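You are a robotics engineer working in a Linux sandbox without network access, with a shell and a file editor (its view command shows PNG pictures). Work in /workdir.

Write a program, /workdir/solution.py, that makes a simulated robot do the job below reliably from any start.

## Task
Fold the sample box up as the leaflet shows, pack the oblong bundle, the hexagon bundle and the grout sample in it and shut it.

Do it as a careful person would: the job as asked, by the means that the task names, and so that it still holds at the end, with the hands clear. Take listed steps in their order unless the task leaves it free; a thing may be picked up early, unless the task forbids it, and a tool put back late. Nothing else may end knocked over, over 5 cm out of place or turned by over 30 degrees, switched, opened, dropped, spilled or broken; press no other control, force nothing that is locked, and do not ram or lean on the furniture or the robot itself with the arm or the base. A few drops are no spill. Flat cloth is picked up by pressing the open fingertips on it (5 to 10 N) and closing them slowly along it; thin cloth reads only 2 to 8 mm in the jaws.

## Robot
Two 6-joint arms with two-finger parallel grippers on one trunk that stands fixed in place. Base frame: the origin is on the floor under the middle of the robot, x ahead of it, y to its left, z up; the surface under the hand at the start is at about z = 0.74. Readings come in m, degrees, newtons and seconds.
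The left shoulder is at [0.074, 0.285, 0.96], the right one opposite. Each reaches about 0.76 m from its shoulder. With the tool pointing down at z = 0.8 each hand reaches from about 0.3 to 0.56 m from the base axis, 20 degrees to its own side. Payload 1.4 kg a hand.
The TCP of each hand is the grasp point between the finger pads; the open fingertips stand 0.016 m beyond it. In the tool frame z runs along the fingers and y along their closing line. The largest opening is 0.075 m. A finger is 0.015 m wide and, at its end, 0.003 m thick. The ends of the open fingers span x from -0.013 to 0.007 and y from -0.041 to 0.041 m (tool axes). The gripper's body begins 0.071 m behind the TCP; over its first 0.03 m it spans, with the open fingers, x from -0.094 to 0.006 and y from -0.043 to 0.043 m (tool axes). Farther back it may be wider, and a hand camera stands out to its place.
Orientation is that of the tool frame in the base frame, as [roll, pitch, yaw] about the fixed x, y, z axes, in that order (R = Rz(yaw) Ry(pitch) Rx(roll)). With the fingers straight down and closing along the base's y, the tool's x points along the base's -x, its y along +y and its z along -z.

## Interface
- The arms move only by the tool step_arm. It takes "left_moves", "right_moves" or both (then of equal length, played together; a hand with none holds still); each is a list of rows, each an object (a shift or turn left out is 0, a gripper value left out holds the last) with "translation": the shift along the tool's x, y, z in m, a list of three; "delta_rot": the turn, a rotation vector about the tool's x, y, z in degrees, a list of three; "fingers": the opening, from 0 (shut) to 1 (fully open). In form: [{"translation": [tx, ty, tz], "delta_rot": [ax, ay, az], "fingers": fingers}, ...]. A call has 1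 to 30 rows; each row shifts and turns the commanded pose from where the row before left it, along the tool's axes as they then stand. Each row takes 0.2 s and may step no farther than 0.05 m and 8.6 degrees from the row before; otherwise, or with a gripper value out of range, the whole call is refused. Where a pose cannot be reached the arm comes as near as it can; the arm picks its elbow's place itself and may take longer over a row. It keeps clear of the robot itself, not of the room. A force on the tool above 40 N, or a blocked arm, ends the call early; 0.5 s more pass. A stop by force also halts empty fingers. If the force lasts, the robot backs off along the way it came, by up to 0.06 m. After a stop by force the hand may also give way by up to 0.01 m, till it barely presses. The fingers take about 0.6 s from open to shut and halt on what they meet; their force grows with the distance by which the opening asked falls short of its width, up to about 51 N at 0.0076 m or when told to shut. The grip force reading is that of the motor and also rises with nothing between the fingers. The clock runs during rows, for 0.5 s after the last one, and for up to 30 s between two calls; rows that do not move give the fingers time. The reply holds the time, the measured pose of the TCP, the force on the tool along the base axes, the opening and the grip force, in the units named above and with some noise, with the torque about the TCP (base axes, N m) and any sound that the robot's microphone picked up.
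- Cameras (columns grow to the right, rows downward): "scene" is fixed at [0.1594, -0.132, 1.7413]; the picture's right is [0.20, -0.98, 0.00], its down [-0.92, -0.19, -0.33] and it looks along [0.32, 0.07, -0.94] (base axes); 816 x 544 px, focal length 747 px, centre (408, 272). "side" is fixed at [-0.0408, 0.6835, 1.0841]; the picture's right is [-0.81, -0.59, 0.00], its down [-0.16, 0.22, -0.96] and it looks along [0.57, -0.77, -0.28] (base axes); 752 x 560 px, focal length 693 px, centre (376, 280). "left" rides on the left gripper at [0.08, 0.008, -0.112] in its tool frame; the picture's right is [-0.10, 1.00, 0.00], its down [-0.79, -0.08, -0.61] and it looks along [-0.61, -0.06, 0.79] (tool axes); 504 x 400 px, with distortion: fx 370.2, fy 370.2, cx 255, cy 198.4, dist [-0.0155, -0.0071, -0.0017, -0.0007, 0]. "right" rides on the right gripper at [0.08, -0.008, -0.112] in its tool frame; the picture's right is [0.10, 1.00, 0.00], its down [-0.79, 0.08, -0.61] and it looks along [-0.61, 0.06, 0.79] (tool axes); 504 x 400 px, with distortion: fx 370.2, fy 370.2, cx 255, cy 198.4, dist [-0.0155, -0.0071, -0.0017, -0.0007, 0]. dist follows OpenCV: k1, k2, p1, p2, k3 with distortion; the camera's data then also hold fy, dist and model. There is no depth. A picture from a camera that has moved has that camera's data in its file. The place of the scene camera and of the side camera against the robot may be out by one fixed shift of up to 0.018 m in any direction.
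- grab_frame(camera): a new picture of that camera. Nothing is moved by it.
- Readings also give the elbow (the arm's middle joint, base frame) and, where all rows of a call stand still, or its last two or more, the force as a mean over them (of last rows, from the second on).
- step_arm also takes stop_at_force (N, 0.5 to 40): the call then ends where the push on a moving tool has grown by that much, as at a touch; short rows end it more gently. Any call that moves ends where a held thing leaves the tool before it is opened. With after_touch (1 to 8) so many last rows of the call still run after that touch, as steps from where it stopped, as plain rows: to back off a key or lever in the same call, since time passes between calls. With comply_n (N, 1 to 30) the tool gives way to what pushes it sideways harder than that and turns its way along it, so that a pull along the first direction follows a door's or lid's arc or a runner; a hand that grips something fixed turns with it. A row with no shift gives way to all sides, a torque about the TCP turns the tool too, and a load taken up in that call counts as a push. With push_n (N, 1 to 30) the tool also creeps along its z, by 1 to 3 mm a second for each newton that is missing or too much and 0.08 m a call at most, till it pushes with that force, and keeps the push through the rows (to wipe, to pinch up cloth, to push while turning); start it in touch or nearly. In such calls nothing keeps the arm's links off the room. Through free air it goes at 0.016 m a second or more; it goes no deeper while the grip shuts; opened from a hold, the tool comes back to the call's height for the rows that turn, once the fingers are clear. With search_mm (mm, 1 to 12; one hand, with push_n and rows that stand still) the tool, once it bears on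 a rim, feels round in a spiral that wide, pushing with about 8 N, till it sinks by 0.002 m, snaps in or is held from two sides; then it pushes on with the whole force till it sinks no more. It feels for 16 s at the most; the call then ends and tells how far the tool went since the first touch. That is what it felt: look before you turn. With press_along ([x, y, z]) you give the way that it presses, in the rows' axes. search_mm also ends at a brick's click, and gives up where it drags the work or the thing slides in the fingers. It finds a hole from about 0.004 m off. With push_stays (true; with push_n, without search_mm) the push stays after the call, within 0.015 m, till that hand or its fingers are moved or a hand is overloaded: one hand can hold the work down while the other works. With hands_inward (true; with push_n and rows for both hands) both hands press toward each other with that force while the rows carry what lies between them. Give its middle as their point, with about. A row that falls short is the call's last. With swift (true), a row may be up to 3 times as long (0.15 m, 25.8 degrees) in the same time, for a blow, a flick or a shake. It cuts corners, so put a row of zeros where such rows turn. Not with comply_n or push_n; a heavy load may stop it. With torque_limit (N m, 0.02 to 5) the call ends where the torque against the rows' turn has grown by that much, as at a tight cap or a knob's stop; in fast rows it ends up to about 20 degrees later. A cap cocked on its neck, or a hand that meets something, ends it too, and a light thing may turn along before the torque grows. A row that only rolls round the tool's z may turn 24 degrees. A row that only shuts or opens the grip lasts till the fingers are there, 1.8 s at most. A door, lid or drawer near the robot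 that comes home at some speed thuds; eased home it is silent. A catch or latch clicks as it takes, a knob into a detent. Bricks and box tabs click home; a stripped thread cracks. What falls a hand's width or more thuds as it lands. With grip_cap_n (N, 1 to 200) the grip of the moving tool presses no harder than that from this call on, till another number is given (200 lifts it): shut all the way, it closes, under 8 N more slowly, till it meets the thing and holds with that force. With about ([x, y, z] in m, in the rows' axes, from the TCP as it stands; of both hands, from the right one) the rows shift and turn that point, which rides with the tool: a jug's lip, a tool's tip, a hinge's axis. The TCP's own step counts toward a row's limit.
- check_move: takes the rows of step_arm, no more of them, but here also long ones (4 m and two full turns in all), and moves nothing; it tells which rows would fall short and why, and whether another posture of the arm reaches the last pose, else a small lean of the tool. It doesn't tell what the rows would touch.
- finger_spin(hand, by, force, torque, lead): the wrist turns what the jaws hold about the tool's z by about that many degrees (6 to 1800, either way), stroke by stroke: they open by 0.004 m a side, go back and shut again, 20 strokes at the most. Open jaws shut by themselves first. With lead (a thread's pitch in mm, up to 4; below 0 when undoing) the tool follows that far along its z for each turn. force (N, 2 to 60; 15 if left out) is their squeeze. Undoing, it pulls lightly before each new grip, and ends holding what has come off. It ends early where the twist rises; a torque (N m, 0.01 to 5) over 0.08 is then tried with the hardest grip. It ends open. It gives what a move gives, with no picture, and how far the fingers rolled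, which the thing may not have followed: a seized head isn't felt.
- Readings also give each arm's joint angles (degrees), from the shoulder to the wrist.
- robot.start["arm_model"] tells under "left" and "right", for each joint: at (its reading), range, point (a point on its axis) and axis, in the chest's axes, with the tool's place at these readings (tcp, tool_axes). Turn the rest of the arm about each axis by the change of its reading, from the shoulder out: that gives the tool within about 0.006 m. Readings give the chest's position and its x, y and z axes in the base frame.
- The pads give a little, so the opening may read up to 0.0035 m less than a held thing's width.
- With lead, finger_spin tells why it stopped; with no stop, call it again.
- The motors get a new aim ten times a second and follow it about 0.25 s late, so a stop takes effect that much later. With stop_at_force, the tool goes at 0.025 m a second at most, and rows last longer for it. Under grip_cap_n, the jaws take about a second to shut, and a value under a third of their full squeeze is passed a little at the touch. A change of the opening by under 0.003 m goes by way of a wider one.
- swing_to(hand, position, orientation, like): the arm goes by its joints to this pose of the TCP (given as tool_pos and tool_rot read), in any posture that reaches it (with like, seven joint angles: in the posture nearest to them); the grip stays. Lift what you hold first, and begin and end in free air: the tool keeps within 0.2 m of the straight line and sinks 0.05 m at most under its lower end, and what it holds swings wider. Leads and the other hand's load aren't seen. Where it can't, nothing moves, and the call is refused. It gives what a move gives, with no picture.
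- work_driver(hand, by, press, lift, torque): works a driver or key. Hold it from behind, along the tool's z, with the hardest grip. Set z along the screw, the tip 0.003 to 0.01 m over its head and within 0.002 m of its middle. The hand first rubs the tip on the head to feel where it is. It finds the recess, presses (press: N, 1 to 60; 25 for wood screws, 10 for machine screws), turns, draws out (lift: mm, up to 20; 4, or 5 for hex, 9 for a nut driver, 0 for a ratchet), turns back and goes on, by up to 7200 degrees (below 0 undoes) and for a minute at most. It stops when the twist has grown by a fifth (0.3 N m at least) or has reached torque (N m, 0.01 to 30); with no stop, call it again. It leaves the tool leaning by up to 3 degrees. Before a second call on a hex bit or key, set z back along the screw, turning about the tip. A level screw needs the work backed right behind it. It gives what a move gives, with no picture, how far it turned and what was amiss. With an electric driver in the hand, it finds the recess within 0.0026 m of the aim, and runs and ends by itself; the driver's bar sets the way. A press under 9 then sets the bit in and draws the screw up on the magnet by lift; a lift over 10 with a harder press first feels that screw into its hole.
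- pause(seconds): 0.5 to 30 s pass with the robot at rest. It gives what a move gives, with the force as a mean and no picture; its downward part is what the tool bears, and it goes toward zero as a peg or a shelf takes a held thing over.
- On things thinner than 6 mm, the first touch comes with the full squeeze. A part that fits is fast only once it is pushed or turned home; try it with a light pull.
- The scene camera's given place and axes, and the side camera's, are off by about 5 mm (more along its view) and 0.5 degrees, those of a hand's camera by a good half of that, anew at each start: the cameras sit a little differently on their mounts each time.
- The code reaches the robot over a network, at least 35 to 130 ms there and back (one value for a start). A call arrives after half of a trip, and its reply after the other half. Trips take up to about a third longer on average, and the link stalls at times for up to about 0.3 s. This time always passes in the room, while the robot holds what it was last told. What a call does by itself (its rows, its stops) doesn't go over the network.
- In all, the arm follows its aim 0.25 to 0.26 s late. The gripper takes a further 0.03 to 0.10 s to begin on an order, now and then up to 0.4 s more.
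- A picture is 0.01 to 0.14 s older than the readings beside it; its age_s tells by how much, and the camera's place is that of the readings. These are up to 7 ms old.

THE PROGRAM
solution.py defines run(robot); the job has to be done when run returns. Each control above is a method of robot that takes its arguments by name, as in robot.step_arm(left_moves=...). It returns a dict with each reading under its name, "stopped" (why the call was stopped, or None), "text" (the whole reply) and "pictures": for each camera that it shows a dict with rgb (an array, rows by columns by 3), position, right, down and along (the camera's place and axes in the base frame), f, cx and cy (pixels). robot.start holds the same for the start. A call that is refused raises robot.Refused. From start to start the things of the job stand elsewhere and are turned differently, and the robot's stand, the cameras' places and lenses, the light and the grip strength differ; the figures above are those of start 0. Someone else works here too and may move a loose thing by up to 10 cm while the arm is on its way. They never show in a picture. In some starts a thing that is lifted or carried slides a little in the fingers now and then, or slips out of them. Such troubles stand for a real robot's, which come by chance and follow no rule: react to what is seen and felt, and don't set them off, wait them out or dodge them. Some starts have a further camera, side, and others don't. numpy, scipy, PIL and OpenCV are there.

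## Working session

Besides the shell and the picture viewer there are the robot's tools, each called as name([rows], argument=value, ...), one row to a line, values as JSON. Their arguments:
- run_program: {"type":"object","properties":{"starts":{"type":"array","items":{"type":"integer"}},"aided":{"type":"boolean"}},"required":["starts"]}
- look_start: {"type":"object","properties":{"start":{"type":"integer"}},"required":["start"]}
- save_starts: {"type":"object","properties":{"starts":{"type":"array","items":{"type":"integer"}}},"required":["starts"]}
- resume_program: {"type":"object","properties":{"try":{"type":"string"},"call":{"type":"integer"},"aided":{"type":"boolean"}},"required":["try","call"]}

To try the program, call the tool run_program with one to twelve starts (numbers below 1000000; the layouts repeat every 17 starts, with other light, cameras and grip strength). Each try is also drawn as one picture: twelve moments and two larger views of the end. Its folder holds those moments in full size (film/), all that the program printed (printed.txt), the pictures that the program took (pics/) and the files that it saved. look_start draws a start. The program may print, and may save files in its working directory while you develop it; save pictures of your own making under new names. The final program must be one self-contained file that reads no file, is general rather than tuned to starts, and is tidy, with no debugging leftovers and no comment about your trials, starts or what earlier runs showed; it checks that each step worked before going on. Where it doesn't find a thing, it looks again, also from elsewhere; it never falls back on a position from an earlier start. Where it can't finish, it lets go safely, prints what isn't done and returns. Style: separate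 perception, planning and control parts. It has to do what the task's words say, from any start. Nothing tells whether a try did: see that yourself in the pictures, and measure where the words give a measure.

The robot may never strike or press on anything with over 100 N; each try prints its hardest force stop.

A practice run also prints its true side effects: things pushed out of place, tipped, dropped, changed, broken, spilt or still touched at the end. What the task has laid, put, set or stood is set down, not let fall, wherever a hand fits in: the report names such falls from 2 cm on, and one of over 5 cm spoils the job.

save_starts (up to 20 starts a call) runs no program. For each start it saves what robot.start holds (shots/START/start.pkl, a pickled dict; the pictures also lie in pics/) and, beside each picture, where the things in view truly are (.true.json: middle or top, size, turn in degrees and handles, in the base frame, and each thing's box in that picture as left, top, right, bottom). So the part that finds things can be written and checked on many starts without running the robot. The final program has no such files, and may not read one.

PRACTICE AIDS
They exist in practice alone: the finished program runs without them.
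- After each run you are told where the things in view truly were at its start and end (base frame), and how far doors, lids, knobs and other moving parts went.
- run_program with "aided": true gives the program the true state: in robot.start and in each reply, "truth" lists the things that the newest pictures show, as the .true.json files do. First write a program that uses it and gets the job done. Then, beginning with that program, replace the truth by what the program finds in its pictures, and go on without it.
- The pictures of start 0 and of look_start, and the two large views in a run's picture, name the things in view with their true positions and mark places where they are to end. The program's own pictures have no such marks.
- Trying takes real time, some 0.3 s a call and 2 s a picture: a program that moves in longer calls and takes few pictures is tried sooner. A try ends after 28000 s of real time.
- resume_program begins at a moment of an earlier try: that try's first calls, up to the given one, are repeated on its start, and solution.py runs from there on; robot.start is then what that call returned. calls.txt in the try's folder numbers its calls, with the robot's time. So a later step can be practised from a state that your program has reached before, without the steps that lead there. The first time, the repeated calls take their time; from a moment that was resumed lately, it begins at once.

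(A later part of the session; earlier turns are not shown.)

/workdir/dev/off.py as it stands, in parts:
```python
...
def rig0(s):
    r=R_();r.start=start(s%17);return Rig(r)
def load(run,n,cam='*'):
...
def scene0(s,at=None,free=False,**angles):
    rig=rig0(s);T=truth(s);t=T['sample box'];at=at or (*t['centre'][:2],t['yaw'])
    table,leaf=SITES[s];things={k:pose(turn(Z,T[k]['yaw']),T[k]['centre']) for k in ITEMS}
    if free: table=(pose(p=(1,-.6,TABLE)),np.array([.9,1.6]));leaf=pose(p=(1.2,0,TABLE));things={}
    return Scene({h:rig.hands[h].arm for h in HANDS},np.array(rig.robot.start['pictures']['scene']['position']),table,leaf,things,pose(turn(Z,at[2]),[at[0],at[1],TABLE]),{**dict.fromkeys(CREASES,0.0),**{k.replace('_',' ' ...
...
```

```bash
cd /workdir/dev; sed -n 410,820p plan.py
```

```text
def ear_states(ear, first, goal, count):
    """An ear swings round while its side leans out enough to keep it off the floor."""
    return [{ear: angle, PANELS[ear][0]: 87} for angle in np.linspace(first, goal, count)]


def plan_ear(scene, ear):
    """A worker that pinches an ear and turns it, a holder, how far ahead of the ear the jaws start, and their goal."""
    fold, best = FOLDS[ear], (np.inf, None, None, 0, 0)
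    spots = grid((-0.05, 0, 0.05), (-0.165, -0.11, -0.055, 0, 0.055, 0.11, 0.165))
    for goal, lead in ((150, 0), (150, 22), (150, 44), (135, 22)):
        dearer = lead / 60 + (150 - goal) / 12
        states = ear_states(ear, scene.angles[ear] + lead, goal, 5)
        twist = about(fold.edge + np.mean(fold.places) * fold.along + CARD / 2 * Z, PANELS[ear][2], lead)
        workers = plan_pinch(scene, ear, states, ear_jaws(lead), twist, pitches=range(-20, 21, 5))
        if workers and workers[0].cost + dearer < best[0]:
            cost, worker, holder = best_pair(scene, workers, holders(scene, spots, states[::2], workers), lambda worker, holder: float(
                shortfall(-np.linalg.norm(holder.made_of[:2] - worker.keys[4][:2, 3]), -0.35, -0.15)))
            best = min(best, (cost + dearer, worker, holder, lead, goal), key=lambda plan: plan[0])
    return best


def ear_jaws(lead):
    return JAWS + 0.0007 * lead


def plan_slide(scene, goal):
    """A hand that pinches a standing wall and slides the box to this pose."""
    shifts = [inv(scene.box) @ blend(scene.box, goal, share) for share in (0.5, 1)]
    return best_alone(option for wall in ("near", "far") if scene.angles[wall] > 55
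                      for option in plan_pinch(scene, wall, [{}], shifts=shifts, count=1))


def lifting_states(now, count):
    """The lid is lifted by its flap, which opens a little so that the hand need not lean so far."""
    return [{**now, "back": now["back"] + (52 - now["back"]) * share, "lid": now["lid"] + 10 * min(3 * share, 1),
             "flap": now["flap"] - 6 * share} for share in np.linspace(0, 1, count)]


def plan_lid_lift(scene):
    """A worker that pinches the flap and lifts the lid by it, and a holder."""
    states = lifting_states(scene.angles, 3)
    workers = plan_pinch(scene, "flap", states)
    return best_pair(scene, workers, holders(scene, grid((-0.04, 0, 0.04), (-0.02, 0.015, 0.05)), states[::2], workers),
                     lambda worker, holder: 6 * (0.05 - holder.made_of[1]))


RAISED, LOWERED = {"back": 56, "lid": 24}, {"back": 90, "lid": 58}
TUCK_REACH, TUCK_GRIP, TUCKED = 0.033, 0.028, 116


def raising_states(now, count):
    """The back wall comes upright, and the lid is bent on till it will stay standing."""
    first = FOLDS["back"].states(now, 90, count)
    return first + [{**first[-1], "lid": angle} for angle in np.linspace(first[-1]["lid"], 40, count)[1:]]


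def plan_raise(scene):
    return best_alone(pushers(scene, FOLDS["back"], raising_states(scene.angles, 2)))


def tuck_stations(level, place, start):
    """Three lists of stations (poses, opening, force, creases) for an open hand astride the flap's crease: its rear finger
    pulls the lid over, its fore finger bends the flap in behind the front wall, and the rear one presses the lid home."""

    def station(angles, fore=None, bending=False):
        state = {**start, **angles}
        frames = panel_frames(state)
        corner, rear = apply(frames["lid"], [(0, FLAP_V, 0), (0, FLAP_V - TUCK_REACH, 0)])
        rear[1], force = max(rear[1], corner[1]), 1.4 * frames["lid"][:3, 2]
        if bending:
            fore = apply(frames["flap"], [0, FLAP_V + TUCK_GRIP, 0])
            force = force + 0.6 * frames["flap"][:3, 2] * crease_moment("flap", state["flap"], start["flap"]) / TUCK_GRIP
        line = OPEN * Y if fore is None else rear - fore
        width, lean = np.linalg.norm(line), np.degrees(np.arctan2(line[2], line[1]))
        return straddling(level, -Y, rear + np.outer(place, X), -lean, width), width, force, state

    tucked = start["lid"] > 74 and start["back"] > 74
    press = [station({"back": 90, "lid": lid, "flap": 92}, np.array([0, v, z])) for lid, v, z in
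             ((80, -0.085, 0.061), (85, -0.1, 0.062), (91, -0.1, 0.056))]
    if tucked:
        return [station({}), station({"back": 89})], [], press
    bent = max(start["lid"], min(start["lid"] + 6, LOWERED["lid"]))
    pull = [station({"back": start["back"] + share * (90 - start["back"]), "lid": start["lid"] + share * (bent - start["lid"])})
            for share in np.linspace(0, 1, 5)]
    pull += [station({"back": 90, "lid": lid}) for lid in np.linspace(bent, LOWERED["lid"], 5)[1:]]
    tuck = [station({**LOWERED, "flap": flap}, bending=True) for flap in np.linspace(start["flap"] - 8, TUCKED, 6)]
    return pull, tuck + [station({"back": 90, "lid": lid, "flap": TUCKED}, bending=True) for lid in (65, 72, 78)], press


def plan_tuck(scene):
    """A worker that shuts the lid with its flap tucked in, and a holder that backs the box meanwhile."""
    stances = [(s, pitch, place) for s in (-1, 1) for pitch in range(-28, 29, 7) for place in (-0.03, 0, 0.03)]
    level = np.array([aim(-Z, s * X) @ turn(Y, pitch) for s, pitch, _ in stances])
    place = np.array([place for *_, place in stances])
    pull, tuck, press = tuck_stations(level, place, scene.angles)
    stations = [pull[0], pull[0], pull[len(pull) // 2], pull[-1], (tuck or press)[-1], press[-1]]
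    keys = np.stack([tools for tools, *_ in stations], 1)
    keys[:, :2, :3, 3] += [(0, 0.006, 0.065), (0, 0.006, 0)]
    checks = [(OPEN, None, ())] + [(width, state, ("lid", "flap", "near wing", "far wing", *CHAIN)) for _, width, _, state in stations[1:]]
    workers = options(scene, keys, checks, (tilt_of(level) / 50) ** 2 + 6 * np.abs(place), list(zip(level, place)))
    for worker in workers:
        worker.commands, worker.balls = worker.keys[3:], worker.balls[len(worker.balls) // 2:]
    wall, lowered = Fold("back", "back", (0, LID_V), (0, 1), (-0.03, 0, 0.03)), scene.but(angles={**scene.angles, **LOWERED})
    axes, place = np.repeat(HOLDS, len(wall.places), 0), np.tile(wall.places, len(HOLDS))
    against = tool_poses(axes, wall.on_face(axes, lowered.angles, place, 0.016))
    apart = shifted(against, 0.014 * Y)
    checks = [(0, None, ()), (0, None, ()), (0, None, ("back", "lid", "near back ear", "far back ear", "near wing", "far wing"))]
    stops = options(lowered, np.stack([raised(apart, 0.05), apart, against], 1), checks, (tilt_of(axes) / 60) ** 2, place, count=60)
    return best_pair(scene, workers, stops, lambda worker, holder: 25 * abs(holder.made_of - worker.made_of[1]))


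def shutting_cost(scene):
    return plan_raise(scene)[0] + plan_tuck(scene.but(angles={**scene.angles, **RAISED}))[0]


LATCHED = {"front": 89.5, "top": 89, "inner": 90}
ROLL_LEAN, ROLL_REACH, RAIL = 22, 0.03, np.array([-0.09, 0, -0.07])
PRESSING = ((65, 14, 12), (80, 18, 13), (90, 22, 14), (90, 45, 15), (90, 68, 17))
# The creases' angles, the hand's lean, the slack of its outer finger, and how far the inner one has slid on.
TUCKING = (((89, 85, 20), 22, 0.014, 0), ((89, 85, 36), 22, 0.006, 0.15), ((89, 84, 50), 20, 0.001, 0.37),
           ((90, 83, 62), 14, 0, 0.63), ((90, 82, 74), 8, 0, 0.85), ((90, 81, 88), 2, 0, 1), ((90, 80, 98), 0, 0, 1))


def roll_stations(level, place, start):
    """Stations (poses, opening, force, creases): the leading fingertip presses the inner wall over the ears, close to
    its crease so that the top strip bends first, then slides down it while the other finger backs the front wall."""
    fold, first, tucking = FOLDS["front"], [start[name] for name in CHAIN], []
    curled, upright = start["inner"] > 45, level @ turn(Y, -20)
    for angles, lean, slack, slid in TUCKING:
        state, reach = {**start, **dict(zip(CHAIN, angles))}, ROLL_REACH + slid * (0.038 - ROLL_REACH)
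        frames, closing, slope = panel_frames(state), turn(X, lean) @ Y, np.radians(sum(angles) - 180)
        tips = apply(frames["inner"], [0, INNER_V - reach, 0] + np.outer(place, X))
        from_knee, normal = tips[0] - apply(frames["front"], [0, TOP_V, 0]), frames["front"][:3, 2]
        width = max(from_knee @ closing, from_knee @ normal / (closing @ normal)) + slack * (not curled)
        force = np.array([0, 2.5 - 2 * slid, -0.22 / reach * (np.cos(slope) + 0.5 * np.sin(slope))])
        axes = upright @ turn(Y, 14 * slid)
        tucking.append((straddling(axes, fold.outward, tips, -lean, width), width, force, state))
    leaning, width, leading = turn(X, ROLL_LEAN) @ upright, OPEN if curled else tucking[0][1], []
    aside = np.sign(leaning[:, 1:2, 1]) * leaning[:, :, 1] * width / 2
    if curled:
        for share in np.linspace(0, 1, 5):
            state = {**start, "front": start["front"] + share * (90 - start["front"])}
            frame = panel_frames(state)["front"]
            tips = apply(frame, [0, TOP_V + 0.012, 0] + np.outer(place, X))
            tips[:, 1] = np.minimum(tips[:, 1], apply(frame, [0, TOP_V, 0])[1] + 0.002)
            leading.append((tool_poses(leaning, tips + aside), width, 4.5 * share * Y, state))
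        over = straddling(upright, fold.outward, tips + 0.05 * turn(X, 38) @ Y, -38, 0.05)
        return leading + [(over, 0.05, 4.5 * Y, state)] + [station for station in tucking if sum(station[3][name] for name in CHAIN) > 100 + sum(first[1:])]
    for angles in (first, *(angles for angles in PRESSING if sum(angles) > sum(first) + 6)):
        state = {**start, **dict(zip(CHAIN, angles))}
        force = (fold.normal(state) - 0.2 * Z + 0.15 * Y) * np.clip((sum(angles) - sum(first)) / 12, 0, 0.2 / (ROLL_REACH + 0.007))
        force *= np.clip((sum(angles) - 60) / 85, 0.45, 1)
        tips = fold.on_face(leaning, state, place, INNER_V - INNER_END - ROLL_REACH)
        leading.append((tool_poses(leaning, tips - aside), width, force, state))
    return leading + tucking


def bearing(level, place):
    """Hands that straddle the rolled wall with their body's rail on its ridge."""
    rail = np.outer(place + level[:, 0] @ (RAIL - TIP * Z), X) + [0, -EAR_V, WALL + CARD]
    return tool_poses(level, rail, RAIL)


def plan_roll(scene):
    """A worker that rolls the front wall and ends up bearing on its ridge, and a holder."""
    fold = FOLDS["front"]
    stances = [(s, pitch, s * place) for s in (-1, 1) for pitch in (21, 24, 27) for place in (0.015, 0.028, 0.04)]
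    level = np.array([aim(-Z, s * X) @ turn(Y, pitch) for s, pitch, _ in stances])
    place = np.array([place for *_, place in stances])
    stations = roll_stations(level, place, scene.angles)
    stations = [stations[i] for i in (0, 0, 2, 4, 6, -4, -1, -1)]
    keys = np.stack([tools for tools, *_ in stations], 1)
    keys[:, -1] = bearing(level, place)
    keys[:, :, :3, 3] += [(0, -0.034, 0.045), (0, -0.014, 0), NONE, NONE, NONE, 0.005 * Z, 0.015 * Z, 0.04 * Z]
    touched = [*fold.family, "near front ear", "far front ear"]
    checks = [(stations[0][1], None, ())] + [(width, state, touched) for _, width, _, state in stations[1:]]
    cost = (tilt_of(level) / 60) ** 2 + shortfall(scene.on_table(apply(scene.box, np.outer(place, X) - EAR_V * Y)), 0.015, 0.04)
    workers = options(scene, keys, checks, cost, list(zip(level, place)), press=ROLL_PRESS)
    spots = grid((-0.045, -0.02, 0, 0.02, 0.045), (0.02, 0.04, 0.055))
    held = holders(scene, spots, [stations[1][3], stations[4][3]], workers)
    return best_pair(scene, workers, held, lambda worker, holder: float(shortfall(-abs(holder.made_of[0] - worker.made_of[1]), -0.11, -0.03)))


# ----------------------------------------------------------------------------- planning: where the box is to stand

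STANDS = np.array([(x, y, yaw) for x in np.arange(0.29, 0.48, 0.02) for y in np.arange(-0.16, 0.21, 0.03)
                   for yaw in range(-30, 61, 10)])
STAND_SCALE = np.array([1.6, 1.0, 0.0035])
# Stands (x, y, yaw) at which both arms reach a piece of work well; the search for one begins near them.
HANDY = {"near": [(0.41, 0.02, 20), (0.39, 0.03, 40)], "far": [(0.33, 0.02, 20), (0.36, 0.03, 40), (0.33, 0.02, -15)],
         "near front ear": [(0.37, 0.02, 10), (0.4, 0.03, 40)], "far front ear": [(0.36, 0.0, 5), (0.35, -0.08, 35)],
         "near back ear": [(0.38, 0.03, 0), (0.43, 0.06, 20)], "far back ear": [(0.37, 0.04, 5), (0.38, 0.07, 20)],
         "front": [(0.38, 0.01, 0), (0.35, 0.05, 20), (0.39, 0.0, 40)], "roll": [(0.36, -0.02, 5), (0.34, -0.02, 20)],
         "near wing": [(0.43, -0.07, 0), (0.39, -0.14, -10)], "far wing": [(0.41, -0.05, 20), (0.43, 0.0, 40)],
         "flap": [(0.4, -0.06, 0), (0.42, -0.04, 20)], "lid": [(0.39, -0.07, 0), (0.39, 0.0, -15)],
         "back": [(0.41, -0.07, 5), (0.41, 0.0, 20)], "shut": [(0.38, -0.11, 10), (0.38, -0.04, 35)], "pack": [(0.38, -0.04, 20), (0.37, 0.05, 30)]}


def standing(stands):
    stands = np.atleast_2d(stands)
    return tool_poses(Rot.from_euler("z", stands[:, 2:], degrees=True).as_matrix(), at_height(stands[:, :2], TABLE), (0, 0, 0))


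def stand_of(box):
    return np.array([*box[:2, 3], rotvec(box[:3, :3])[2]])


def free_slides(scene, goals):
    """Which of these stands the box reaches in a straight slide, well on the table and clear of all that is on it."""
    frames = np.array(list(panel_frames(scene.angles).values()))[EDGES.panel[::5]]
    rim = np.einsum("nij,nj->ni", frames[:, :3, :3], at_height(EDGES.point[::5], CARD)) + frames[:, :3, 3]
    feet = at_height(np.vstack([oblong(0.085, 0.08), [(0, 0.2 * (scene.angles["back"] < 10))]]), 0)
    solids = scene.fixed + [block(frame, -ITEMS[name] / 2, ITEMS[name] / 2) for name, frame in scene.loose().items()]

    def rooms(stands):
        edge = carried(standing(stands), at_height(rim, 0.002))
        borne = scene.on_table(carried(standing(stands), at_height(feet, 0))).min(1)
        return np.stack([gaps(edge, solids), borne, edge[..., 0].min(1) - 0.06], 1)

    here = stand_of(scene.box)
    free = np.flatnonzero((rooms(goals) > 0.018).all(1))
    for share in (0.12, 0.25, 0.4, 0.6, 0.8):
        free = free[(rooms(here + share * (goals[free] - here)) > np.minimum(rooms(here) - 0.002, 0.014)).all(1)] if len(free) else free
    return np.isin(np.arange(len(goals)), free)


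def plan_stand(scene, work, cost_of, good, tried=16):
    """The stand to slide the box to for a piece of work, or None if it does as well where it is."""
    best = (cost_of(scene), None)
    if best[0] < good + 0.5 or max(scene.angles["near"], scene.angles["far"]) < 55:
        return None
    apart = lambda stand: np.linalg.norm((STANDS - stand) * STAND_SCALE, axis=1)
    order = np.min([apart(stand) + 0.02 * k for k, stand in enumerate(HANDY[work])], 0) + 0.12 * apart(stand_of(scene.box))
    order[~free_slides(scene, STANDS)] = np.inf
    for k, stand in enumerate(STANDS[unlike(order, STANDS * STAND_SCALE, tried, 0.045)]):
        cost = cost_of(scene.but(box=standing(stand)[0]))
        if cost + 0.5 < best[0]:
            best = (cost + 0.5, stand)
        if best[0] < good + 0.5 + 0.12 * k:
            break
    return best[1]


# ----------------------------------------------------------------------------- planning: the loose things

GRIP_TURNS = {"oblong bundle": 2, "hexagon bundle": 6, "grout sample": 18}
SLOT_V = {"oblong bundle": 0.01, "hexagon bundle": 0.04, "grout sample": -0.023}
WORK_MIDDLE = np.array([0.38, 0.0])


def grasps(name):
    """Open hands around a thing, in its own frame, and what each costs; a long thing may be taken off its middle."""
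    count, (length, width, height) = GRIP_TURNS[name], ITEMS[name]
    axes = np.array([turn(Z, 360 * k / count) @ turn(X, roll) @ aim(-Z, X) @ turn(Y, pitch)
                     for k in range(count) for pitch in range(-49, 36, 7) for roll in (-8, 0, 8)])
    tips = np.outer(0.005 + np.abs(axes[:, 2, :2]) @ [0.0062, OPEN / 2], Z)
    middle = axes @ [-0.39, 0, -1]
    tips -= middle * [1, 1, 0] * (0.55 * height - tips[:, 2:]) / middle[:, 2:]
    cost = (tilt_of(axes) / 50) ** 2 + 6 * np.abs(axes[:, 2, 1])
    offsets = (0, -0.018, 0.018) if length > 1.5 * width else (0,)
    return (np.vstack([tool_poses(axes, tips + [x, 0, -height / 2]) for x in offsets]),
            np.concatenate([cost + 60 * abs(x) for x in offsets]))


def drawn_back(tools):
    return raised(tools @ pose(p=-0.03 * Z), 0.025)


def plan_carry(scene, name, goals, dear, height):
    """A hand that picks a thing up, and its way of setting it down at the best of these poses (in the box frame)."""
    holds, cost = grasps(name)
    tools = inv(scene.box) @ scene.things[name] @ holds
    checks = [(OPEN, None, ()), (OPEN, None, ("table", name))]
    best, ajar, kinds = (np.inf, None, None), ITEMS[name][1] + 0.009, set()
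    for pick in options(scene, np.stack([drawn_back(tools), tools], 1), checks, cost, holds, count=70, tried=400):
        kind = (pick.hand, *inv(pick.made_of)[:3, 2:].round(3).flat)
        if pick.cost < best[0] and kind not in kinds and len(kinds) < 24:
            kinds.add(kind)
            down = goals @ pick.made_of
            keys = np.stack([raised(down, height), raised(down, 0.03), down], 1)
            clear = [(ajar, None, (name,))] * 2 + [(ajar, None, ("table", name))]
            cost, put = best_alone(options(scene, keys, clear, dear, goals, [pick.hand], count=1, tried=60))
            best = min(best, (pick.cost + cost, pick, put), key=lambda plan: plan[0])
    return best


def plan_parking(scene, name, aside=3.0):
    """Carry a thing to where a hand can take it straight from above; aside tells how much it matters to leave room for folding."""
    spots = GRID[::4, ::4].reshape(-1, 3) + ITEMS[name][2] / 2 * Z
    others, radius = scene.but(things={k: frame for k, frame in scene.things.items() if k != name}), ITEMS[name][0] / 2
    cost = aside * shortfall(np.linalg.norm(spots[:, :2] - WORK_MIDDLE, axis=1), 0.18, 0.46)
    cost += shortfall(scene.on_table(spots), radius + 0.02, radius + 0.08) + (spots[:, 1] > 0) + shortfall(-spots[:, 1], -0.6, -0.5)
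    cost += shortfall(gaps(at_height(spots, radius)[:, None], others.solids()[0][:-1]), 0.016, 0.05)
    cost += shortfall(gaps(at_height(spots, 0)[:, None], scene.walls), 0.07, 0.11)
    goals, dear = [], []
    for base in BASES.values():
        reach = np.linalg.norm(spots[:, :2] - base[:2], axis=1)
        total = cost + 1.5 * shortfall(-reach, -0.6, -0.43) + shortfall(reach, 0.25, 0.32)
        for i in unlike(total, spots, 6, 0.05):
            goals += [pose(turn(Z, yaw), spots[i]) for yaw in range(0, 360, 20)]
            dear += [total[i]] * 18
    return plan_carry(scene, name, inv(scene.box) @ goals, np.array(dear), 0.045) if goals else (np.inf, None, None)


def plan_packing(scene, name):
    """Carry a thing into the box: the oblong bundle along one side, the two others along the other one."""
    packed = [apply(inv(scene.box), frame[:3, 3])[0] * (1 if (k == name or "oblong bundle" not in (k, name)) else -1)
              for k, frame in scene.things.items() if k != name and k not in scene.loose()]
    yaws = (90, 270) if name == "oblong bundle" else range(0, 360, 10)
    goals = np.array([pose(turn(Z, yaw), [0.036 * side, SLOT_V[name], CARD + ITEMS[name][2] / 2])
                      for side in (np.sign(packed[:1]) if packed else (-1, 1)) for yaw in yaws])
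    return plan_carry(scene, name, goals, np.zeros(len(goals)), 0.075)


# ----------------------------------------------------------------------------- planning: looking, and ways through free air

IN_SIGHT = unit([0, -0.15, 1])
OUTLOOKS = np.array([turn(Z, azimuth) @ turn(Y, elevation) @ aim(X, -Y) @ turn(Z, roll) for azimuth in range(0, 360, 15)
                     for elevation in (30, 42, 54, 68, 82) for roll in (-50, -25, 0, 25, 50)])


def plan_watch(scene, hand, mount, target, now, avoid=None, tried=(), distance=0.33):
    """A pose from which the hand's camera sees the target, clear of other balls, of poses tried before and of the
    scene camera's view; failing that, one in which the hand is out of the way and only turned toward it."""
    scales, own = np.repeat([0.8, 1.0, 1.25, 1.5, 1.8], len(OUTLOOKS)), np.sign(BASES[hand][1])
    axes = np.tile(OUTLOOKS, (5, 1, 1))
    watching = tool_poses(axes, target - distance * scales[:, None] * (axes @ IN_SIGHT), (0, 0, 0)) @ inv(mount)
    resting = np.array([pose(turn(Z, yaw) @ aim(-Z, -X), (x, own * y, z)) for yaw in range(-100, 101, 25) for x in (0.26, 0.33, 0.4)
                        for y in (0.2, 0.27, 0.34, 0.45, 0.55) for z in (0.9, 1.0, 1.08)])
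    cameras = resting @ mount
    astray = np.arccos((unit(target - cameras[:, :3, 3]) * (cameras[:, :3, :3] @ IN_SIGHT)).sum(1))
    sight = np.array([[*(target + s * (scene.eye - target)), 0.1 * (1 - s)] for s in np.arange(0.1, 0.6, 0.06)])
    best = (np.inf, None)
    for tools, cost in ((watching, np.abs(scales - 1)), (resting, 2.4 + 1.5 * np.minimum(astray, 1))):
        joints, margin, skeleton = scene.arms[hand].inverse(tools)
        cost = cost + shortfall(margin, 8, 25) + np.abs(joints - scene.arms[hand].inverse(now)[0]).max(1) / 150
        cost += shortfall(tools[:, 2, 3] - TABLE, 0.075, 0.12) + (tilt_of(tools) / 60) ** 2
        cost += shortfall(tools[:, 0, 3], 0.22, 0.28) + shortfall(tools[:, 1, 3] * own, -0.02, 0.1)
        cost += shortfall(gaps(arm_balls(skeleton), scene.walls), 0.015, 0.03)
        cost += sum(3 * np.exp(-np.square((tools - old) @ mount[:, 3]).sum(1) / 0.15 ** 2) for old in tried)
        index = unlike(cost, np.column_stack([(tools @ mount)[:, :3, 3], tools[:, :3, 3]]), 250, 0.05)
        if not len(index):
            continue
        balls = scene.balls(hand, tools[index], OPEN)
        cost = cost[index] + shortfall(np.minimum(*scene.room(hand, balls)), 0.015, 0.05)
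        cost += np.clip(-ball_gaps(balls[:, FINGER_BALLS:], sight) / 0.1, 0, None)
        if avoid is not None:
            cost += 12 * shortfall(ball_gaps(balls[:, ::2], avoid[::2]), 0.04, 0.2)
        best = min(best, (cost.min(), tools[index[cost.argmin()]]), key=lambda choice: choice[0])
    return best[1]


def plan_travel(scene, now, goals, widths, random):
    """Some routes, each of equally long lists of poses, that take the hands to their goals clear of everything."""
    joints = {h: [scene.arms[h].inverse(T)[0][0] for T in (now[h], goals.get(h, now[h]))] for h in HANDS}

    def sample(ways):
        stations = [dict(zip(HANDS, pair)) for pair in zip(*(ways[h] for h in HANDS))]
        tools = {h: [now[h]] for h in HANDS}
        for a, b in zip(stations, stations[1:]):
            count = int(max(np.abs(a[h] - b[h]).max() for h in HANDS) / 5) + 1
            for h in HANDS:
                tools[h] += [scene.arms[h].forward(a[h] + (b[h] - a[h]) * (i + 1) / count) for i in range(count)]
        return {h: np.array(tools[h]) for h in HANDS}

    def room(tools):
        balls = {h: scene.balls(h, tools[h], widths[h]) for h in HANDS}
        between = np.array([ball_gaps(a[::2], b[::2]) for a, b in zip(*balls.values())]) - 0.025 - scene.wary
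        rooms = [between] + [value for h in HANDS for value in scene.room(h, balls[h])]
        return min((values - min(0.02, values[0] - 0.003, values[-1] - 0.003)).min() for values in rooms)

    def detour(h, spread):
        a, b = joints[h]
        out = np.sign(BASES[h][1]) * np.sign(scene.arms[h].axis[0, 2])
        via = (a + b) / 2 + spread * (np.array([22 * out, -14, -2, 8, 0, 0]) + random.normal(size=6) * [18, 12, 14, 18, 20, 30])
        return np.clip(via, *(scene.arms[h].range + [10, -10]).T)

    def round_about(a, via, b):
        return [a, np.r_[0.8 * a[0] + 0.2 * b[0], via[1:]], np.r_[0.2 * a[0] + 0.8 * b[0], via[1:]], b]

    tight, given = [], 0
    for attempt in range(150):
        (a, b), (c, d) = joints.values()
        if attempt < 3:
            ways = [([a, b], [c, d]), ([a, b, b], [c, c, d]), ([a, a, b], [c, d, d])][attempt]
        else:
            u, v = (detour(h, min(0.3 + attempt / 40, 1.5)) for h in HANDS)
            ways = [([a, u, b], [c, v, d]), ([a, u, u, b], [c, c, d, d]), ([a, a, b, b], [c, v, v, d]),
                    ([a, u, b], [c, (c + d) / 2, d]), ([a, (a + b) / 2, b], [c, v, d]),
                    (round_about(a, u, b), [c, d, d, d]), ([a, b, b, b], round_about(c, v, d))][attempt % 7]
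        tools = sample(dict(zip(HANDS, ways)))
        spare, route = room(tools), {h: list(tools[h][1:]) for h in HANDS}
        if spare >= 0:
            yield route
            given += 1
            if given == 6:
                return
        elif spare > -0.012:
            tight.append((spare, route))
    yield from (route for _, route in sorted(tight, key=lambda pair: -pair[0])[:4])
```

```bash
cd /workdir/dev; cat track.py; sed -n 1,110p see.py
```

```text
# ----------------------------------------------------------------------------- perception: keeping track of the box

class Evidence:
    """What a view says about the box's shape: where it shows card, where something else, and where lines."""

    def __init__(self, belief, view):
        self.view, self.shrink = view, 2
        self.kind, self.table = (cv2.resize(np.float32(image), None, fx=1 / self.shrink, fy=1 / self.shrink, interpolation=cv2.INTER_AREA)
                                 for image in (view.kind, view.table))
        self.lines = cv2.GaussianBlur(np.clip(view.lines / 0.035 - 0.8, -0.5, 1) * (view.lines > 0), (0, 0), 1.2)
        scale = view.f * 0.001 / np.linalg.norm(belief.camera(view)[:3, 3] - belief.box()[:3, 3])
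        self.area = (self.shrink / scale) ** 2

    def masks(self, camera, frames, moving):
        """The box's silhouette for each of many sets of frames, between which only some panels differ."""
        corners = [self.view.project(camera, ring @ frame[:, :3, :3].transpose(0, 2, 1) + frame[:, None, :3, 3])
                   for ring, frame in zip(EDGES.corners, frames)]
        corners = [(np.int32(16 * ((pixels + 0.5) / self.shrink - 0.5)), depth.max(1) > 0.03) for pixels, depth in corners]

        def draw(mask, panels, k):
            for pixels, ahead in (corners[i] for i in np.flatnonzero(panels)):
                if ahead[k]:
                    cv2.fillConvexPoly(mask, cv2.convexHull(pixels[k]), 1, shift=4)
            return mask

        still = draw(np.zeros(self.kind.shape, np.uint8), ~moving, 0)
        return (draw(still.copy(), moving, k) for k in range(frames.shape[1]))

    def misfit(self, belief):
        """The area (square mm) in which the box is expected and something else is seen."""
        mask, = self.masks(belief.camera(self.view), belief.frames(belief.mean[None]), EDGES.family(()))
        return self.area * (cv2.erode(mask, np.ones((3, 3))) * self.table).sum()

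    def scores(self, camera, frames, moving, lines=True):
        """How well each of many shapes fits, roughly as log odds."""
        scores = np.array([cv2.mean(self.kind, mask)[0] * cv2.countNonZero(mask) for mask in self.masks(camera, frames, moving)])
        scores *= self.area / 130
        if lines:
            index = np.flatnonzero(EDGES.free & moving[EDGES.panel])[::2]
            F = frames[EDGES.panel[index]]
            points = (F[..., :3, :] @ np.column_stack([at_height(EDGES.point[index], CARD / 2), np.ones(len(index))])[:, None, :, None])
            points = points[..., 0].transpose(1, 0, 2)
            pixels, depth = self.view.project(camera, points)
            found = self.view.sample(self.lines, pixels, 0) * (depth > 0.03) * (points[..., 2] > TABLE + 0.009)
            some = np.abs(found).max(0) > 0
            share = EDGES.first_hits(frames, camera[:3, 3], points[:, some], EDGES.panel[index][some], (CARD / 2,))[1]
            scores += 0.5 * (found[:, some] * (share > 0.99)).sum(1)
        return scores


def doubt(off, spread):
    """Log odds against being so far off what was expected; surprises do happen."""
    return 2.5 * np.log1p((off / spread) ** 2 / 4)


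def scan_creases(belief, sights, creases):
    """Turn these creases, one at a time and with their neighbours, to where the box fits all views best."""
    cameras, x = [belief.camera(sight.view) for sight in sights], belief.mean.copy()
    at = {crease: belief.part[crease].start for crease in creases}
    index, spreads = list(at.values()), {}
    prior = np.sqrt(np.diag(belief.cov))[index]
    ways = [{crease: 1} for crease in creases] + [{PANELS[c][0]: k, c: -1} for c in creases if c in CHAINED and PANELS[c][0] in creases for k in (0.25, 0.5)]
    for round_ in range(3):
        before = x.copy()
        for way in ways:
            lead, size = max(way, key=lambda name: abs(way[name])), 1.2 if {"back", "lid"} & set(way) else 2.5
            reach = np.arange(1, 9) * size
            steps = np.r_[0, reach, -reach] if round_ or len(way) > 1 else np.r_[0, reach, -reach, np.arange(-60, 150, 1.6 * size) - x[at[lead]]]
            trials = np.tile(x, (len(steps), 1))
            for name, share in way.items():
                trials[:, at[name]] += share * steps
            frames = belief.frames(trials)
            scores = sum(sight.scores(camera, frames, EDGES.family(way)) for sight, camera in zip(sights, cameras))
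            scores -= doubt((trials - belief.mean)[:, index], prior).sum(1) + 1e3 * ~possible(belief, trials, frames)
            x = trials[scores.argmax()]
            if len(way) == 1:
                odds = np.exp(scores - scores.max())
                spreads[lead] = np.sqrt(odds @ (steps - steps[scores.argmax()]) ** 2 / odds.sum())
        if np.abs(x - before).max() < 2:
            break
    for crease, old in zip(creases, prior):
        if spreads[crease] < 0.6 * min(old, 11) or abs(x[at[crease]] - belief.angle(crease)) > old:
            belief.reset(crease, x[at[crease]], max(spreads[crease], SURE))


def possible(belief, trials, frames):
    """Which shapes keep above the table."""
    heights = [(ring @ frame[:, 2, :3].T + frame[:, 2, 3]).min(0) for ring, frame in zip(EDGES.corners, frames)]
    low = np.min(heights, 0)
    return low > min(low[0], TABLE) - 0.004


def search_anew(belief, sights, names, spreads):
    """Find the box's place, or a run of its creases, anew, far from where they were."""
    cameras, random = [belief.camera(sight.view) for sight in sights], np.random.default_rng(0)
    best, index = belief.mean[None], np.r_[tuple(belief.part[name] for name in names)]
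    moving = ~EDGES.family(()) if "box" in names else EDGES.family(names)
    for count, share in ((300, 1), (150, 0.35), (100, 0.12), (60, 0.05), (60, 0.025)):
        trials = best[np.arange(count) % len(best)]
        trials[len(best):, index] += share * random.normal(size=(count - len(best), len(index))) * spreads
        frames = belief.frames(trials)
        scores = sum(sight.scores(camera, frames, moving, False) for sight, camera in zip(sights, cameras))
        best = trials[np.argsort(1e3 * ~possible(belief, trials, frames) - scores)[:4]]
    for name in names:
        belief.reset(name, belief.get(name, best[0]), [6, 6, 2] if name == "box" else 5)


CHAIN, LID_CHAIN = ("front", "top", "inner"), ("back", "lid", "flap")
SURE, MISFIT, CHAINED = 2.5, 700, CHAIN[1:] + LID_CHAIN[1:]


def follow_box(belief, views):
    """Update the belief from views taken together. Tells whether the box, as now believed, agrees with them."""
    sights = [Evidence(belief, view) for view in views]
    for crease in belief.springy():
        belief.loosen(crease, 0.5 * (belief.spread(crease) < 2))
    prior = belief.mean.copy(), belief.cov.copy()

    def fit(search):
        belief.mean, belief.cov = prior[0].copy(), prior[1].copy()
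        if search:
            belief.loosen("box", [6, 6, 2])
            for crease in belief.springy():
                belief.loosen(crease, 4)
        if search == 2:
            for chain in (CHAIN, LID_CHAIN):
                if chain[0] in belief.springy():
                    search_anew(belief, sights, chain, 28)
        if search == 3:
            search_anew(belief, sights, ["box"], [55, 55, 16])
        unsure, cov = belief.unsure(SURE + 0.4), belief.cov.copy()
        if unsure:
            for view in views:
                fit_box(belief, view, unsure, 25)
            belief.cov = cov
            scan_creases(belief, sights, unsure)
        borne, belied = np.transpose([fit_box(belief, view, belief.unsure(6)) for view in views])
        amiss = max(np.max(belied / (borne + 40)) / 0.2, max(sight.misfit(belief) for sight in sights) / MISFIT)
        return borne.sum() - belied.sum() - 20 * min(search, 2), amiss, belief.mean, belief.cov, (borne, belied)

    fits = [fit(0)]
    while len(fits) < 4 and max(fits, key=lambda fit: fit[0])[1] > 1:
        fits.append(fit(len(fits)))
    _, amiss, belief.mean, belief.cov, seen = max(fits, key=lambda fit: fit[0])
    TRACE(amiss, seen, len(fits))
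    return amiss > 1


# ----------------------------------------------------------------------------- perception

TABLE = 0.74


class View:
    """One picture with its camera's data. 'tint' is log(red/blue): high on card, low on the table."""

    def __init__(self, name, picture, joints=None, cast=0.0):
        self.name, self.joints, self.rgb = name, joints, picture["rgb"]
        axes = np.array([picture[k] for k in ("right", "down", "along")], float).T
        self.given = pose(Rot.from_matrix(axes).as_matrix(), picture["position"])
        self.f, self.centre = picture["f"], np.array([picture["cx"], picture["cy"]]) - 0.5
        self.focal = np.array([self.f, picture.get("fy", self.f)])
        self.dist = np.array(picture.get("dist", np.zeros(5)), float)
        self.size = np.array(self.rgb.shape[1::-1])
        smooth = cv2.GaussianBlur(self.rgb.astype(np.float32), (0, 0), 0.7)
        self.warmth = smooth[..., 0] - smooth[..., 2]
        self.tint = np.log(smooth[..., 0] + 12) - np.log(smooth[..., 2] + 12) - cast
        self.light = np.log(smooth.mean(2) + 12)
        self.green = np.log(smooth[..., 1] + 12) - np.log(smooth[..., 0] + 12) / 2 - np.log(smooth[..., 2] + 12) / 2
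        self.card = cv2.morphologyEx(np.uint8(self.tint > 0.2), cv2.MORPH_CLOSE, np.ones((5, 5))) > 0
        self.lines, self.table = self.find_lines(), (self.tint < -0.15) & ~self.card
        self.kind = np.float32(self.card) - self.table

    def leave_out(self, camera, arms, things):
        """Given what may stand before the box, 'kind' is 1 on card, -1 where the box is surely not, and else 0."""
        arms, things = self.covered(camera, arms), self.covered(camera, things)
        blue = ~self.card & ~things & (self.tint < -0.28)
        self.table = blue & ~arms
        self.kind = np.float32(self.card) - (blue & (self.light > 4.2) | ~self.card & ~things & ~arms & ((self.light > 4.0) | (self.tint < -0.15)))

    def covered(self, camera, balls):
        pixels, depth = self.project(camera, balls[:, :3])
        mask = np.zeros(self.card.shape, np.uint8)
        for centre, far, radius in zip(pixels, depth, balls[:, 3]):
            if far > 0.02:
                cv2.circle(mask, tuple(centre.astype(int).tolist()), int(self.f * (1.2 * radius + 0.006 * far) / far) + 2, 1, -1)
        return cv2.morphologyEx(mask, cv2.MORPH_CLOSE, np.ones((17, 17))) > 0

    def find_lines(self):
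        """How sharply the card's brightness changes: high along cut edges and where one panel stands before another."""
        red, inner = np.log(self.rgb[..., 0] + np.float32(25)), cv2.erode(np.float32(self.card), np.ones((3, 3)))
        blur = lambda image, by: cv2.GaussianBlur(image * inner, (0, 0), by) / (cv2.GaussianBlur(inner, (0, 0), by) + 1e-3)
        size = 1.0 if self.name in HANDS else 0.7
        return blur(np.abs(blur(red, 0.7 * size) - blur(red, 2.2 * size)), 1.6 * size) * inner

    def cast(self):
        """The camera's colour cast: how far card and table together lie off their usual tints."""
        lit = self.tint[self.light > 4.3]
        usual = [np.median(part) - tint for part, tint in ((lit[lit > 0.24], 0.4), (lit[lit < -0.22], -0.41))
                 if len(part) > 3000]
        return float(np.mean(usual)) if usual else 0.0

    def project(self, camera, points):
        local = (np.asarray(points, float) - camera[:3, 3]) @ camera[:3, :3]
        xy = np.clip(local[..., :2] / np.maximum(local[..., 2:], 1e-3), -1.5, 1.5)
        x, y = xy[..., 0], xy[..., 1]
        k1, k2, p1, p2, k3 = self.dist
        r = x * x + y * y
        gain = 1 + r * (k1 + r * (k2 + r * k3))
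        bent = np.stack([x * gain + 2 * p1 * x * y + p2 * (r + 2 * x * x),
                         y * gain + p1 * (r + 2 * y * y) + 2 * p2 * x * y], -1)
        return bent * self.focal + self.centre, local[..., 2]

    def rays(self, camera, pixels):
        K = np.array([[self.focal[0], 0, self.centre[0]], [0, self.focal[1], self.centre[1]], [0, 0, 1]])
        xy = cv2.undistortPoints(np.asarray(pixels, float).reshape(-1, 1, 2), K, self.dist).reshape(-1, 2)
        return np.column_stack([xy, np.ones(len(xy))]) @ camera[:3, :3].T

    def holds(self, pixels, border=3):
        return ((pixels > border) & (pixels < self.size - 1 - border)).all(-1)

    @staticmethod
    def sample(image, pixels, outside=np.nan):
        pixels = np.asarray(pixels, np.float32)
        return cv2.remap(image, pixels[..., 0], pixels[..., 1], cv2.INTER_LINEAR,
                         borderMode=cv2.BORDER_CONSTANT, borderValue=outside)


class Edges:
    """Points along all the edges of the blank's panels."""

    def __init__(self, spacing=0.004):
        self.names = list(PANELS)
        rings = [(i, PANELS[n][3]) for i, n in enumerate(self.names)] + [(0, s[::-1]) for s in SLOTS]
        rows = []
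        for panel, ring in rings:
            for a, b in zip(ring, np.roll(ring, -1, 0)):
                count = int(np.linalg.norm(b - a) / spacing)
                t = unit(b - a + 1e-12)
                rows += [(panel, *(a + (b - a) * (i + 0.5) / count), t[1], -t[0]) for i in range(count)]
        rows = np.array(rows)
        self.panel, self.point, self.out = rows[:, 0].astype(int), rows[:, 1:3], rows[:, 3:5]
        self.hulls = []
        for name in self.names:
            hull = cv2.convexHull(np.float32(PANELS[name][3]))[:, 0].astype(float)
            normal = unit(np.roll(hull, -1, 0) - hull)[:, ::-1] * [1, -1]
            self.hulls.append((normal, (normal * hull).sum(1)))
        beyond = self.point + 0.0007 * self.out
        self.free = ~np.any([self.inside(i, beyond) & (self.panel != i) for i in range(len(self.names))], 0)
        self.corners = [np.vstack([at_height(PANELS[name][3], z) for z in (0, CARD)]) for name in self.names]
        self.carried_by = {}
        for crease in CREASES:
            family = {crease}
            for name, (parent, *_) in PANELS.items():
                if parent in family:
                    family.add(name)
```

```bash
cd /workdir/dev; cat /tmp/h.py; sed -i 's/r.start=start(s%17)/r.start=start(s if s<57 else s%17)/; s/table,leaf=SITES\[s\]/table,leaf=SITES[s%17]/' off.py; cat ctl.py | sed -n 1,206p
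```

```text
exec(open('/workdir/dev/off.py').read())
SV=pickle.load(open('/tmp/surv.pkl','rb'))
def sv(s):
    rig=rig0(s);B=rig.belief;B.mean,B.cov=SV[s];P=rig.robot.start['pictures'];return B,[rig.view(c,P[c]) for c in ('scene',*HANDS)]


# ----------------------------------------------------------------------------- control

FRICTION_LAG = np.array([0.3, 0.8, 0.6, 0.6, 0.5, 0.5])


def as_row(change, fingers):
    return {"translation": change[:3, 3].tolist(), "delta_rot": rotvec(change[:3, :3]).tolist(), "fingers": fingers}


class Step:
    """A true pose for the tool, the force it is to exert there (at a point given in tool axes) and its opening."""

    def __init__(self, tool, force=(0, 0, 0), at=(0, 0, TIP), fingers=None):
        self.tool, self.force, self.at, self.fingers = tool, np.array(force, float), np.array(at, float), fingers

    def rows_to(self, other, speed):
        way = np.linalg.norm(other.tool[:3, 3] - self.tool[:3, 3])
        angle = np.linalg.norm(rotvec(self.tool[:3, :3].T @ other.tool[:3, :3]))
        way = max(way, 0 if None in (self.fingers, other.fingers) else abs(self.fingers - other.fingers) * OPEN / 2)
        return max(way / (0.2 * speed), angle / min(8.0, 2.5 + 40 * speed), np.linalg.norm(other.force - self.force) / 5, 1)

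    def toward(self, other, share):
        mix = lambda a, b: a + (b - a) * share
        fingers = other.fingers if None in (self.fingers, other.fingers) else mix(self.fingers, other.fingers)
        return Step(blend(self.tool, other.tool, share), mix(self.force, other.force), mix(self.at, other.at), fingers)


class Hand:
    """One arm: turns true poses into commands, making up for its joints' offsets, friction and softness."""

    def __init__(self, name, arm, reading):
        self.name, self.arm = name, arm
        self.read(reading)
        self.command, self.aimed, self.way = self.reading, self.joints, np.zeros(6)
        self.lag = np.array([-FRICTION_LAG, FRICTION_LAG])
        self.trim = np.zeros(6)
        self.last, self.asked = None, 1.0

    def read(self, reply):
        angles = Rot.from_euler("xyz", reply[self.name + "_tool_rot"], degrees=True)
        self.reading = pose(angles.as_matrix(), reply[self.name + "_tool_pos"])
        self.joints = self.arm.inverse(self.reading)[0][0]
        self.width, self.squeeze = reply[self.name + "_width"], reply[self.name + "_finger_force"]
        self.force, self.posture = np.array(reply[self.name + "_force"]), list(reply[self.name + "_joint angles"])

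    def load(self, joints, step):
        """The joints' deflection (degrees) that exerts the step's force."""
        points, axes = self.arm.axes(joints)
        return np.cross(axes, apply(step.tool, step.at) - points) @ step.force / STIFFNESS

    def force_for(self, shift):
        """The force that would bend the arm so far at the last step's point."""
        points, axes = self.arm.axes(self.joints)
        levers = np.cross(axes, apply(self.last.tool, self.last.at) - points)
        return np.linalg.solve(levers.T / np.degrees(STIFFNESS) @ levers + 0.0003 * np.eye(3), shift)

    def row(self, step, error):
        true = self.arm.inverse(step.tool)[0][0]
        joints = true - error
        change = joints - self.aimed
        self.way = np.clip(self.way + change / 0.15, -1, 1)
        self.trim *= np.exp(-np.abs(change) / 3)
        self.aimed, self.last = joints, step
        lead = self.lag[0] + (self.lag[1] - self.lag[0]) * (self.way + 1) / 2
        limits = self.arm.range
        goal = np.clip(joints + lead + self.trim + self.load(true, step), limits[:, 0] + 0.3, limits[:, 1] - 0.3)
        return self.arm.forward(goal)


class Rig:
    """The robot with what it believes: moves both arms along true poses and takes pictures."""

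    def __init__(self, robot):
        self.robot, start = robot, robot.start
        chest = pose(np.array(start["chest axes"]).T, start["chest position"])
        self.hands = {h: Hand(h, Arm(start["arm_model"][h], chest), start) for h in HANDS}
        self.casts = {name: View(name, picture).cast() for name, picture in start["pictures"].items()}
        mounts = {h: inv(self.hands[h].reading) @ View(h, start["pictures"][h]).given for h in HANDS}
        self.belief = Belief({h: self.hands[h].arm for h in HANDS}, mounts)
        self.clicks, self.bumps, self.unsure = 0, 0, set()

    def tool(self, name):
        hand = self.hands[name]
        return hand.arm.forward(hand.joints + self.belief.joint_error(name))

    def view(self, camera, picture=None):
        picture = picture or self.robot.grab_frame(camera=camera)["pictures"][camera]
        view = View(camera, picture, cast=self.casts[camera])
        if camera in HANDS:
            view.joints = self.hands[camera].arm.inverse(view.given @ inv(self.belief.mounts[camera]))[0][0]
        return view

    def _fill(self, ways, speed):
        """Steps at the rows' pace, blended between the given ones; a shorter way waits at its end."""
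        before = {name: self.hands[name].last or Step(self.tool(name)) for name in ways}
        steps = {name: [] for name in ways}
        for k in range(max(map(len, ways.values()))):
            after = {name: way[min(k, len(way) - 1)] for name, way in ways.items()}
            count = int(np.ceil(max(before[name].rows_to(after[name], speed) for name in ways) - 1e-6))
            for name in ways:
                steps[name] += [before[name].toward(after[name], (i + 1) / count) for i in range(count)]
            before = after
        return steps

    def move(self, speed=0.15, options=None, **ways):
        """Move one hand or both through their steps. Tells why the move was stopped, if it was."""
        steps = self._fill({name: [s if isinstance(s, Step) else Step(s) for s in (way if isinstance(way, list) else [way])]
                            for name, way in ways.items()}, speed)
        goals, before = {}, {name: self.hands[name].joints for name in steps}
        for name, way in steps.items():
            hand, error = self.hands[name], self.belief.joint_error(name)
            goals[name] = [(hand.row(step, error), step.fingers) for step in way]
        stop = self._send(goals, options or {})
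        for name in steps:
            self.belief.arm_moved(name, float(np.exp(-np.abs(self.hands[name].joints - before[name]).max() / 40)))
        return stop

    def _send(self, goals, options):
        rows = {name: [] for name in goals}
        for goal in zip(*goals.values()):
            deltas = [inv(self.hands[name].command) @ T for name, (T, _) in zip(goals, goal)]
            parts = int(max(max(np.linalg.norm(D[:3, 3]) / 0.049, np.linalg.norm(rotvec(D[:3, :3])) / 8.5) for D in deltas)) + 1
            for name, (T, fingers) in zip(goals, goal):
                hand = self.hands[name]
                origin = hand.command
                if fingers is not None and (abs(fingers - hand.asked) * OPEN > 0.0031 or fingers in (0, 1)):
                    hand.asked = float(0 if fingers < 0.042 else 1 if fingers > 0.958 else fingers)
                for i in range(parts):
                    target = blend(origin, T, (i + 1) / parts)
                    D, hand.command = inv(hand.command) @ target, target
                    rows[name].append(as_row(D, hand.asked))
        for first in range(0, len(next(iter(rows.values()))), 30):
            reply = self.robot.step_arm(**{n + "_moves": r[first:first + 30] for n, r in rows.items()}, **options)
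            self.note(reply)
            if reply["stopped"] or "out of reach" in reply["text"]:
                self.unsure = set(HANDS) - set(goals if "is now the measured one" in reply["text"] else ())
                self.regain()
                self.bumps += not reply["stopped"]
                return reply["stopped"] or "out of reach"
        return None

    def objects_to(self, ways, lead=0):
        """Whether the robot would cut these ways short to keep clear of itself; with lead, so many rows get it there first."""
        rows = {}
        for name, way in ways.items():
            hand, picks = self.hands[name], np.unique(np.linspace(0, len(way) - 1, 28 - lead).astype(int))
            joints = hand.arm.inverse(np.array(way)[picks])[0] - self.belief.joint_error(name)
            poses = [hand.command] + [hand.arm.forward(q) for q in (*np.linspace(hand.aimed, joints[0], lead + 1)[1:], *joints)]
            rows[name + "_moves"] = [as_row(inv(A) @ B, hand.asked) for A, B in zip(poses, poses[1:])]
        try:
            short = re.findall(r"fall short: row ([\d, ]+)", self.robot.check_move(**rows)["text"])
        except self.robot.Refused:
            return not lead
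        return any(int(row) > lead for row in re.findall(r"\d+", " ".join(short)))

    def wait(self, seconds):
        self.note(self.robot.pause(seconds=seconds))

    def note(self, reply):
        self.clicks += sum(line.count("click") for line in reply["text"].splitlines() if line.startswith("heard"))
        for hand in self.hands.values():
            hand.read(reply)

    def regain(self):
        """After a call that was cut short, make the measured poses the commanded ones, where the robot hasn't done so."""
        for hand in self.hands.values():
            hand.command = hand.reading
        for name, hand in self.hands.items():
            if name in self.unsure:
                angles = Rot.from_matrix(hand.command[:3, :3]).as_euler("xyz", degrees=True).tolist()
                try:
                    self.note(self.robot.swing_to(hand=name, position=hand.command[:3, 3].tolist(), orientation=angles, like=hand.posture))
                    self.unsure.discard(name)
                except self.robot.Refused as refusal:
                    print("the %s arm's command is uncertain: %s" % (name, refusal))
            hand.aimed, hand.way, hand.trim, hand.last = hand.joints, np.zeros(6), np.zeros(6), Step(self.tool(name))

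    def learn_friction(self, name):
        """After a free move: what each joint still lacks tells its friction in the direction it came from."""
        hand = self.hands[name]
        lack = np.clip(hand.aimed - hand.joints + hand.trim, -0.6, 0.6)
        hand.lag += 0.3 * lack * np.array([hand.way < -0.99, hand.way > 0.99])
        hand.trim -= 0.3 * lack * (np.abs(hand.way) > 0.99)

    def miss(self, name, point=(0, 0, TIP)):
        return apply(self.hands[name].last.tool, point) - apply(self.tool(name), point)

    def settle(self, *names, within=0.0015, tries=3):
        """Nudge the joints that rest off their aim until the fingertips are where they were sent."""
        for _ in range(tries):
            goals = {}
            for name in names:
                if np.linalg.norm(self.miss(name)) > within:
                    hand, error = self.hands[name], self.belief.joint_error(name)
                    hand.row(hand.last, error)
                    lack = hand.aimed - hand.joints
                    lack = np.clip(lack, -1, 1) * (np.abs(lack) > 0.08)
                    same = np.sign(lack) * hand.way > 0.5
                    hand.trim += np.where(same, lack, 0.3 * lack)
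                    hand.way = np.where(same | (lack == 0), hand.way, np.clip(hand.way + 1.4 * np.sign(lack), -1, 1))
                    goals[name] = [(hand.row(hand.last, error), None)]
            if not goals:
                return
            self._send(goals, {})
```

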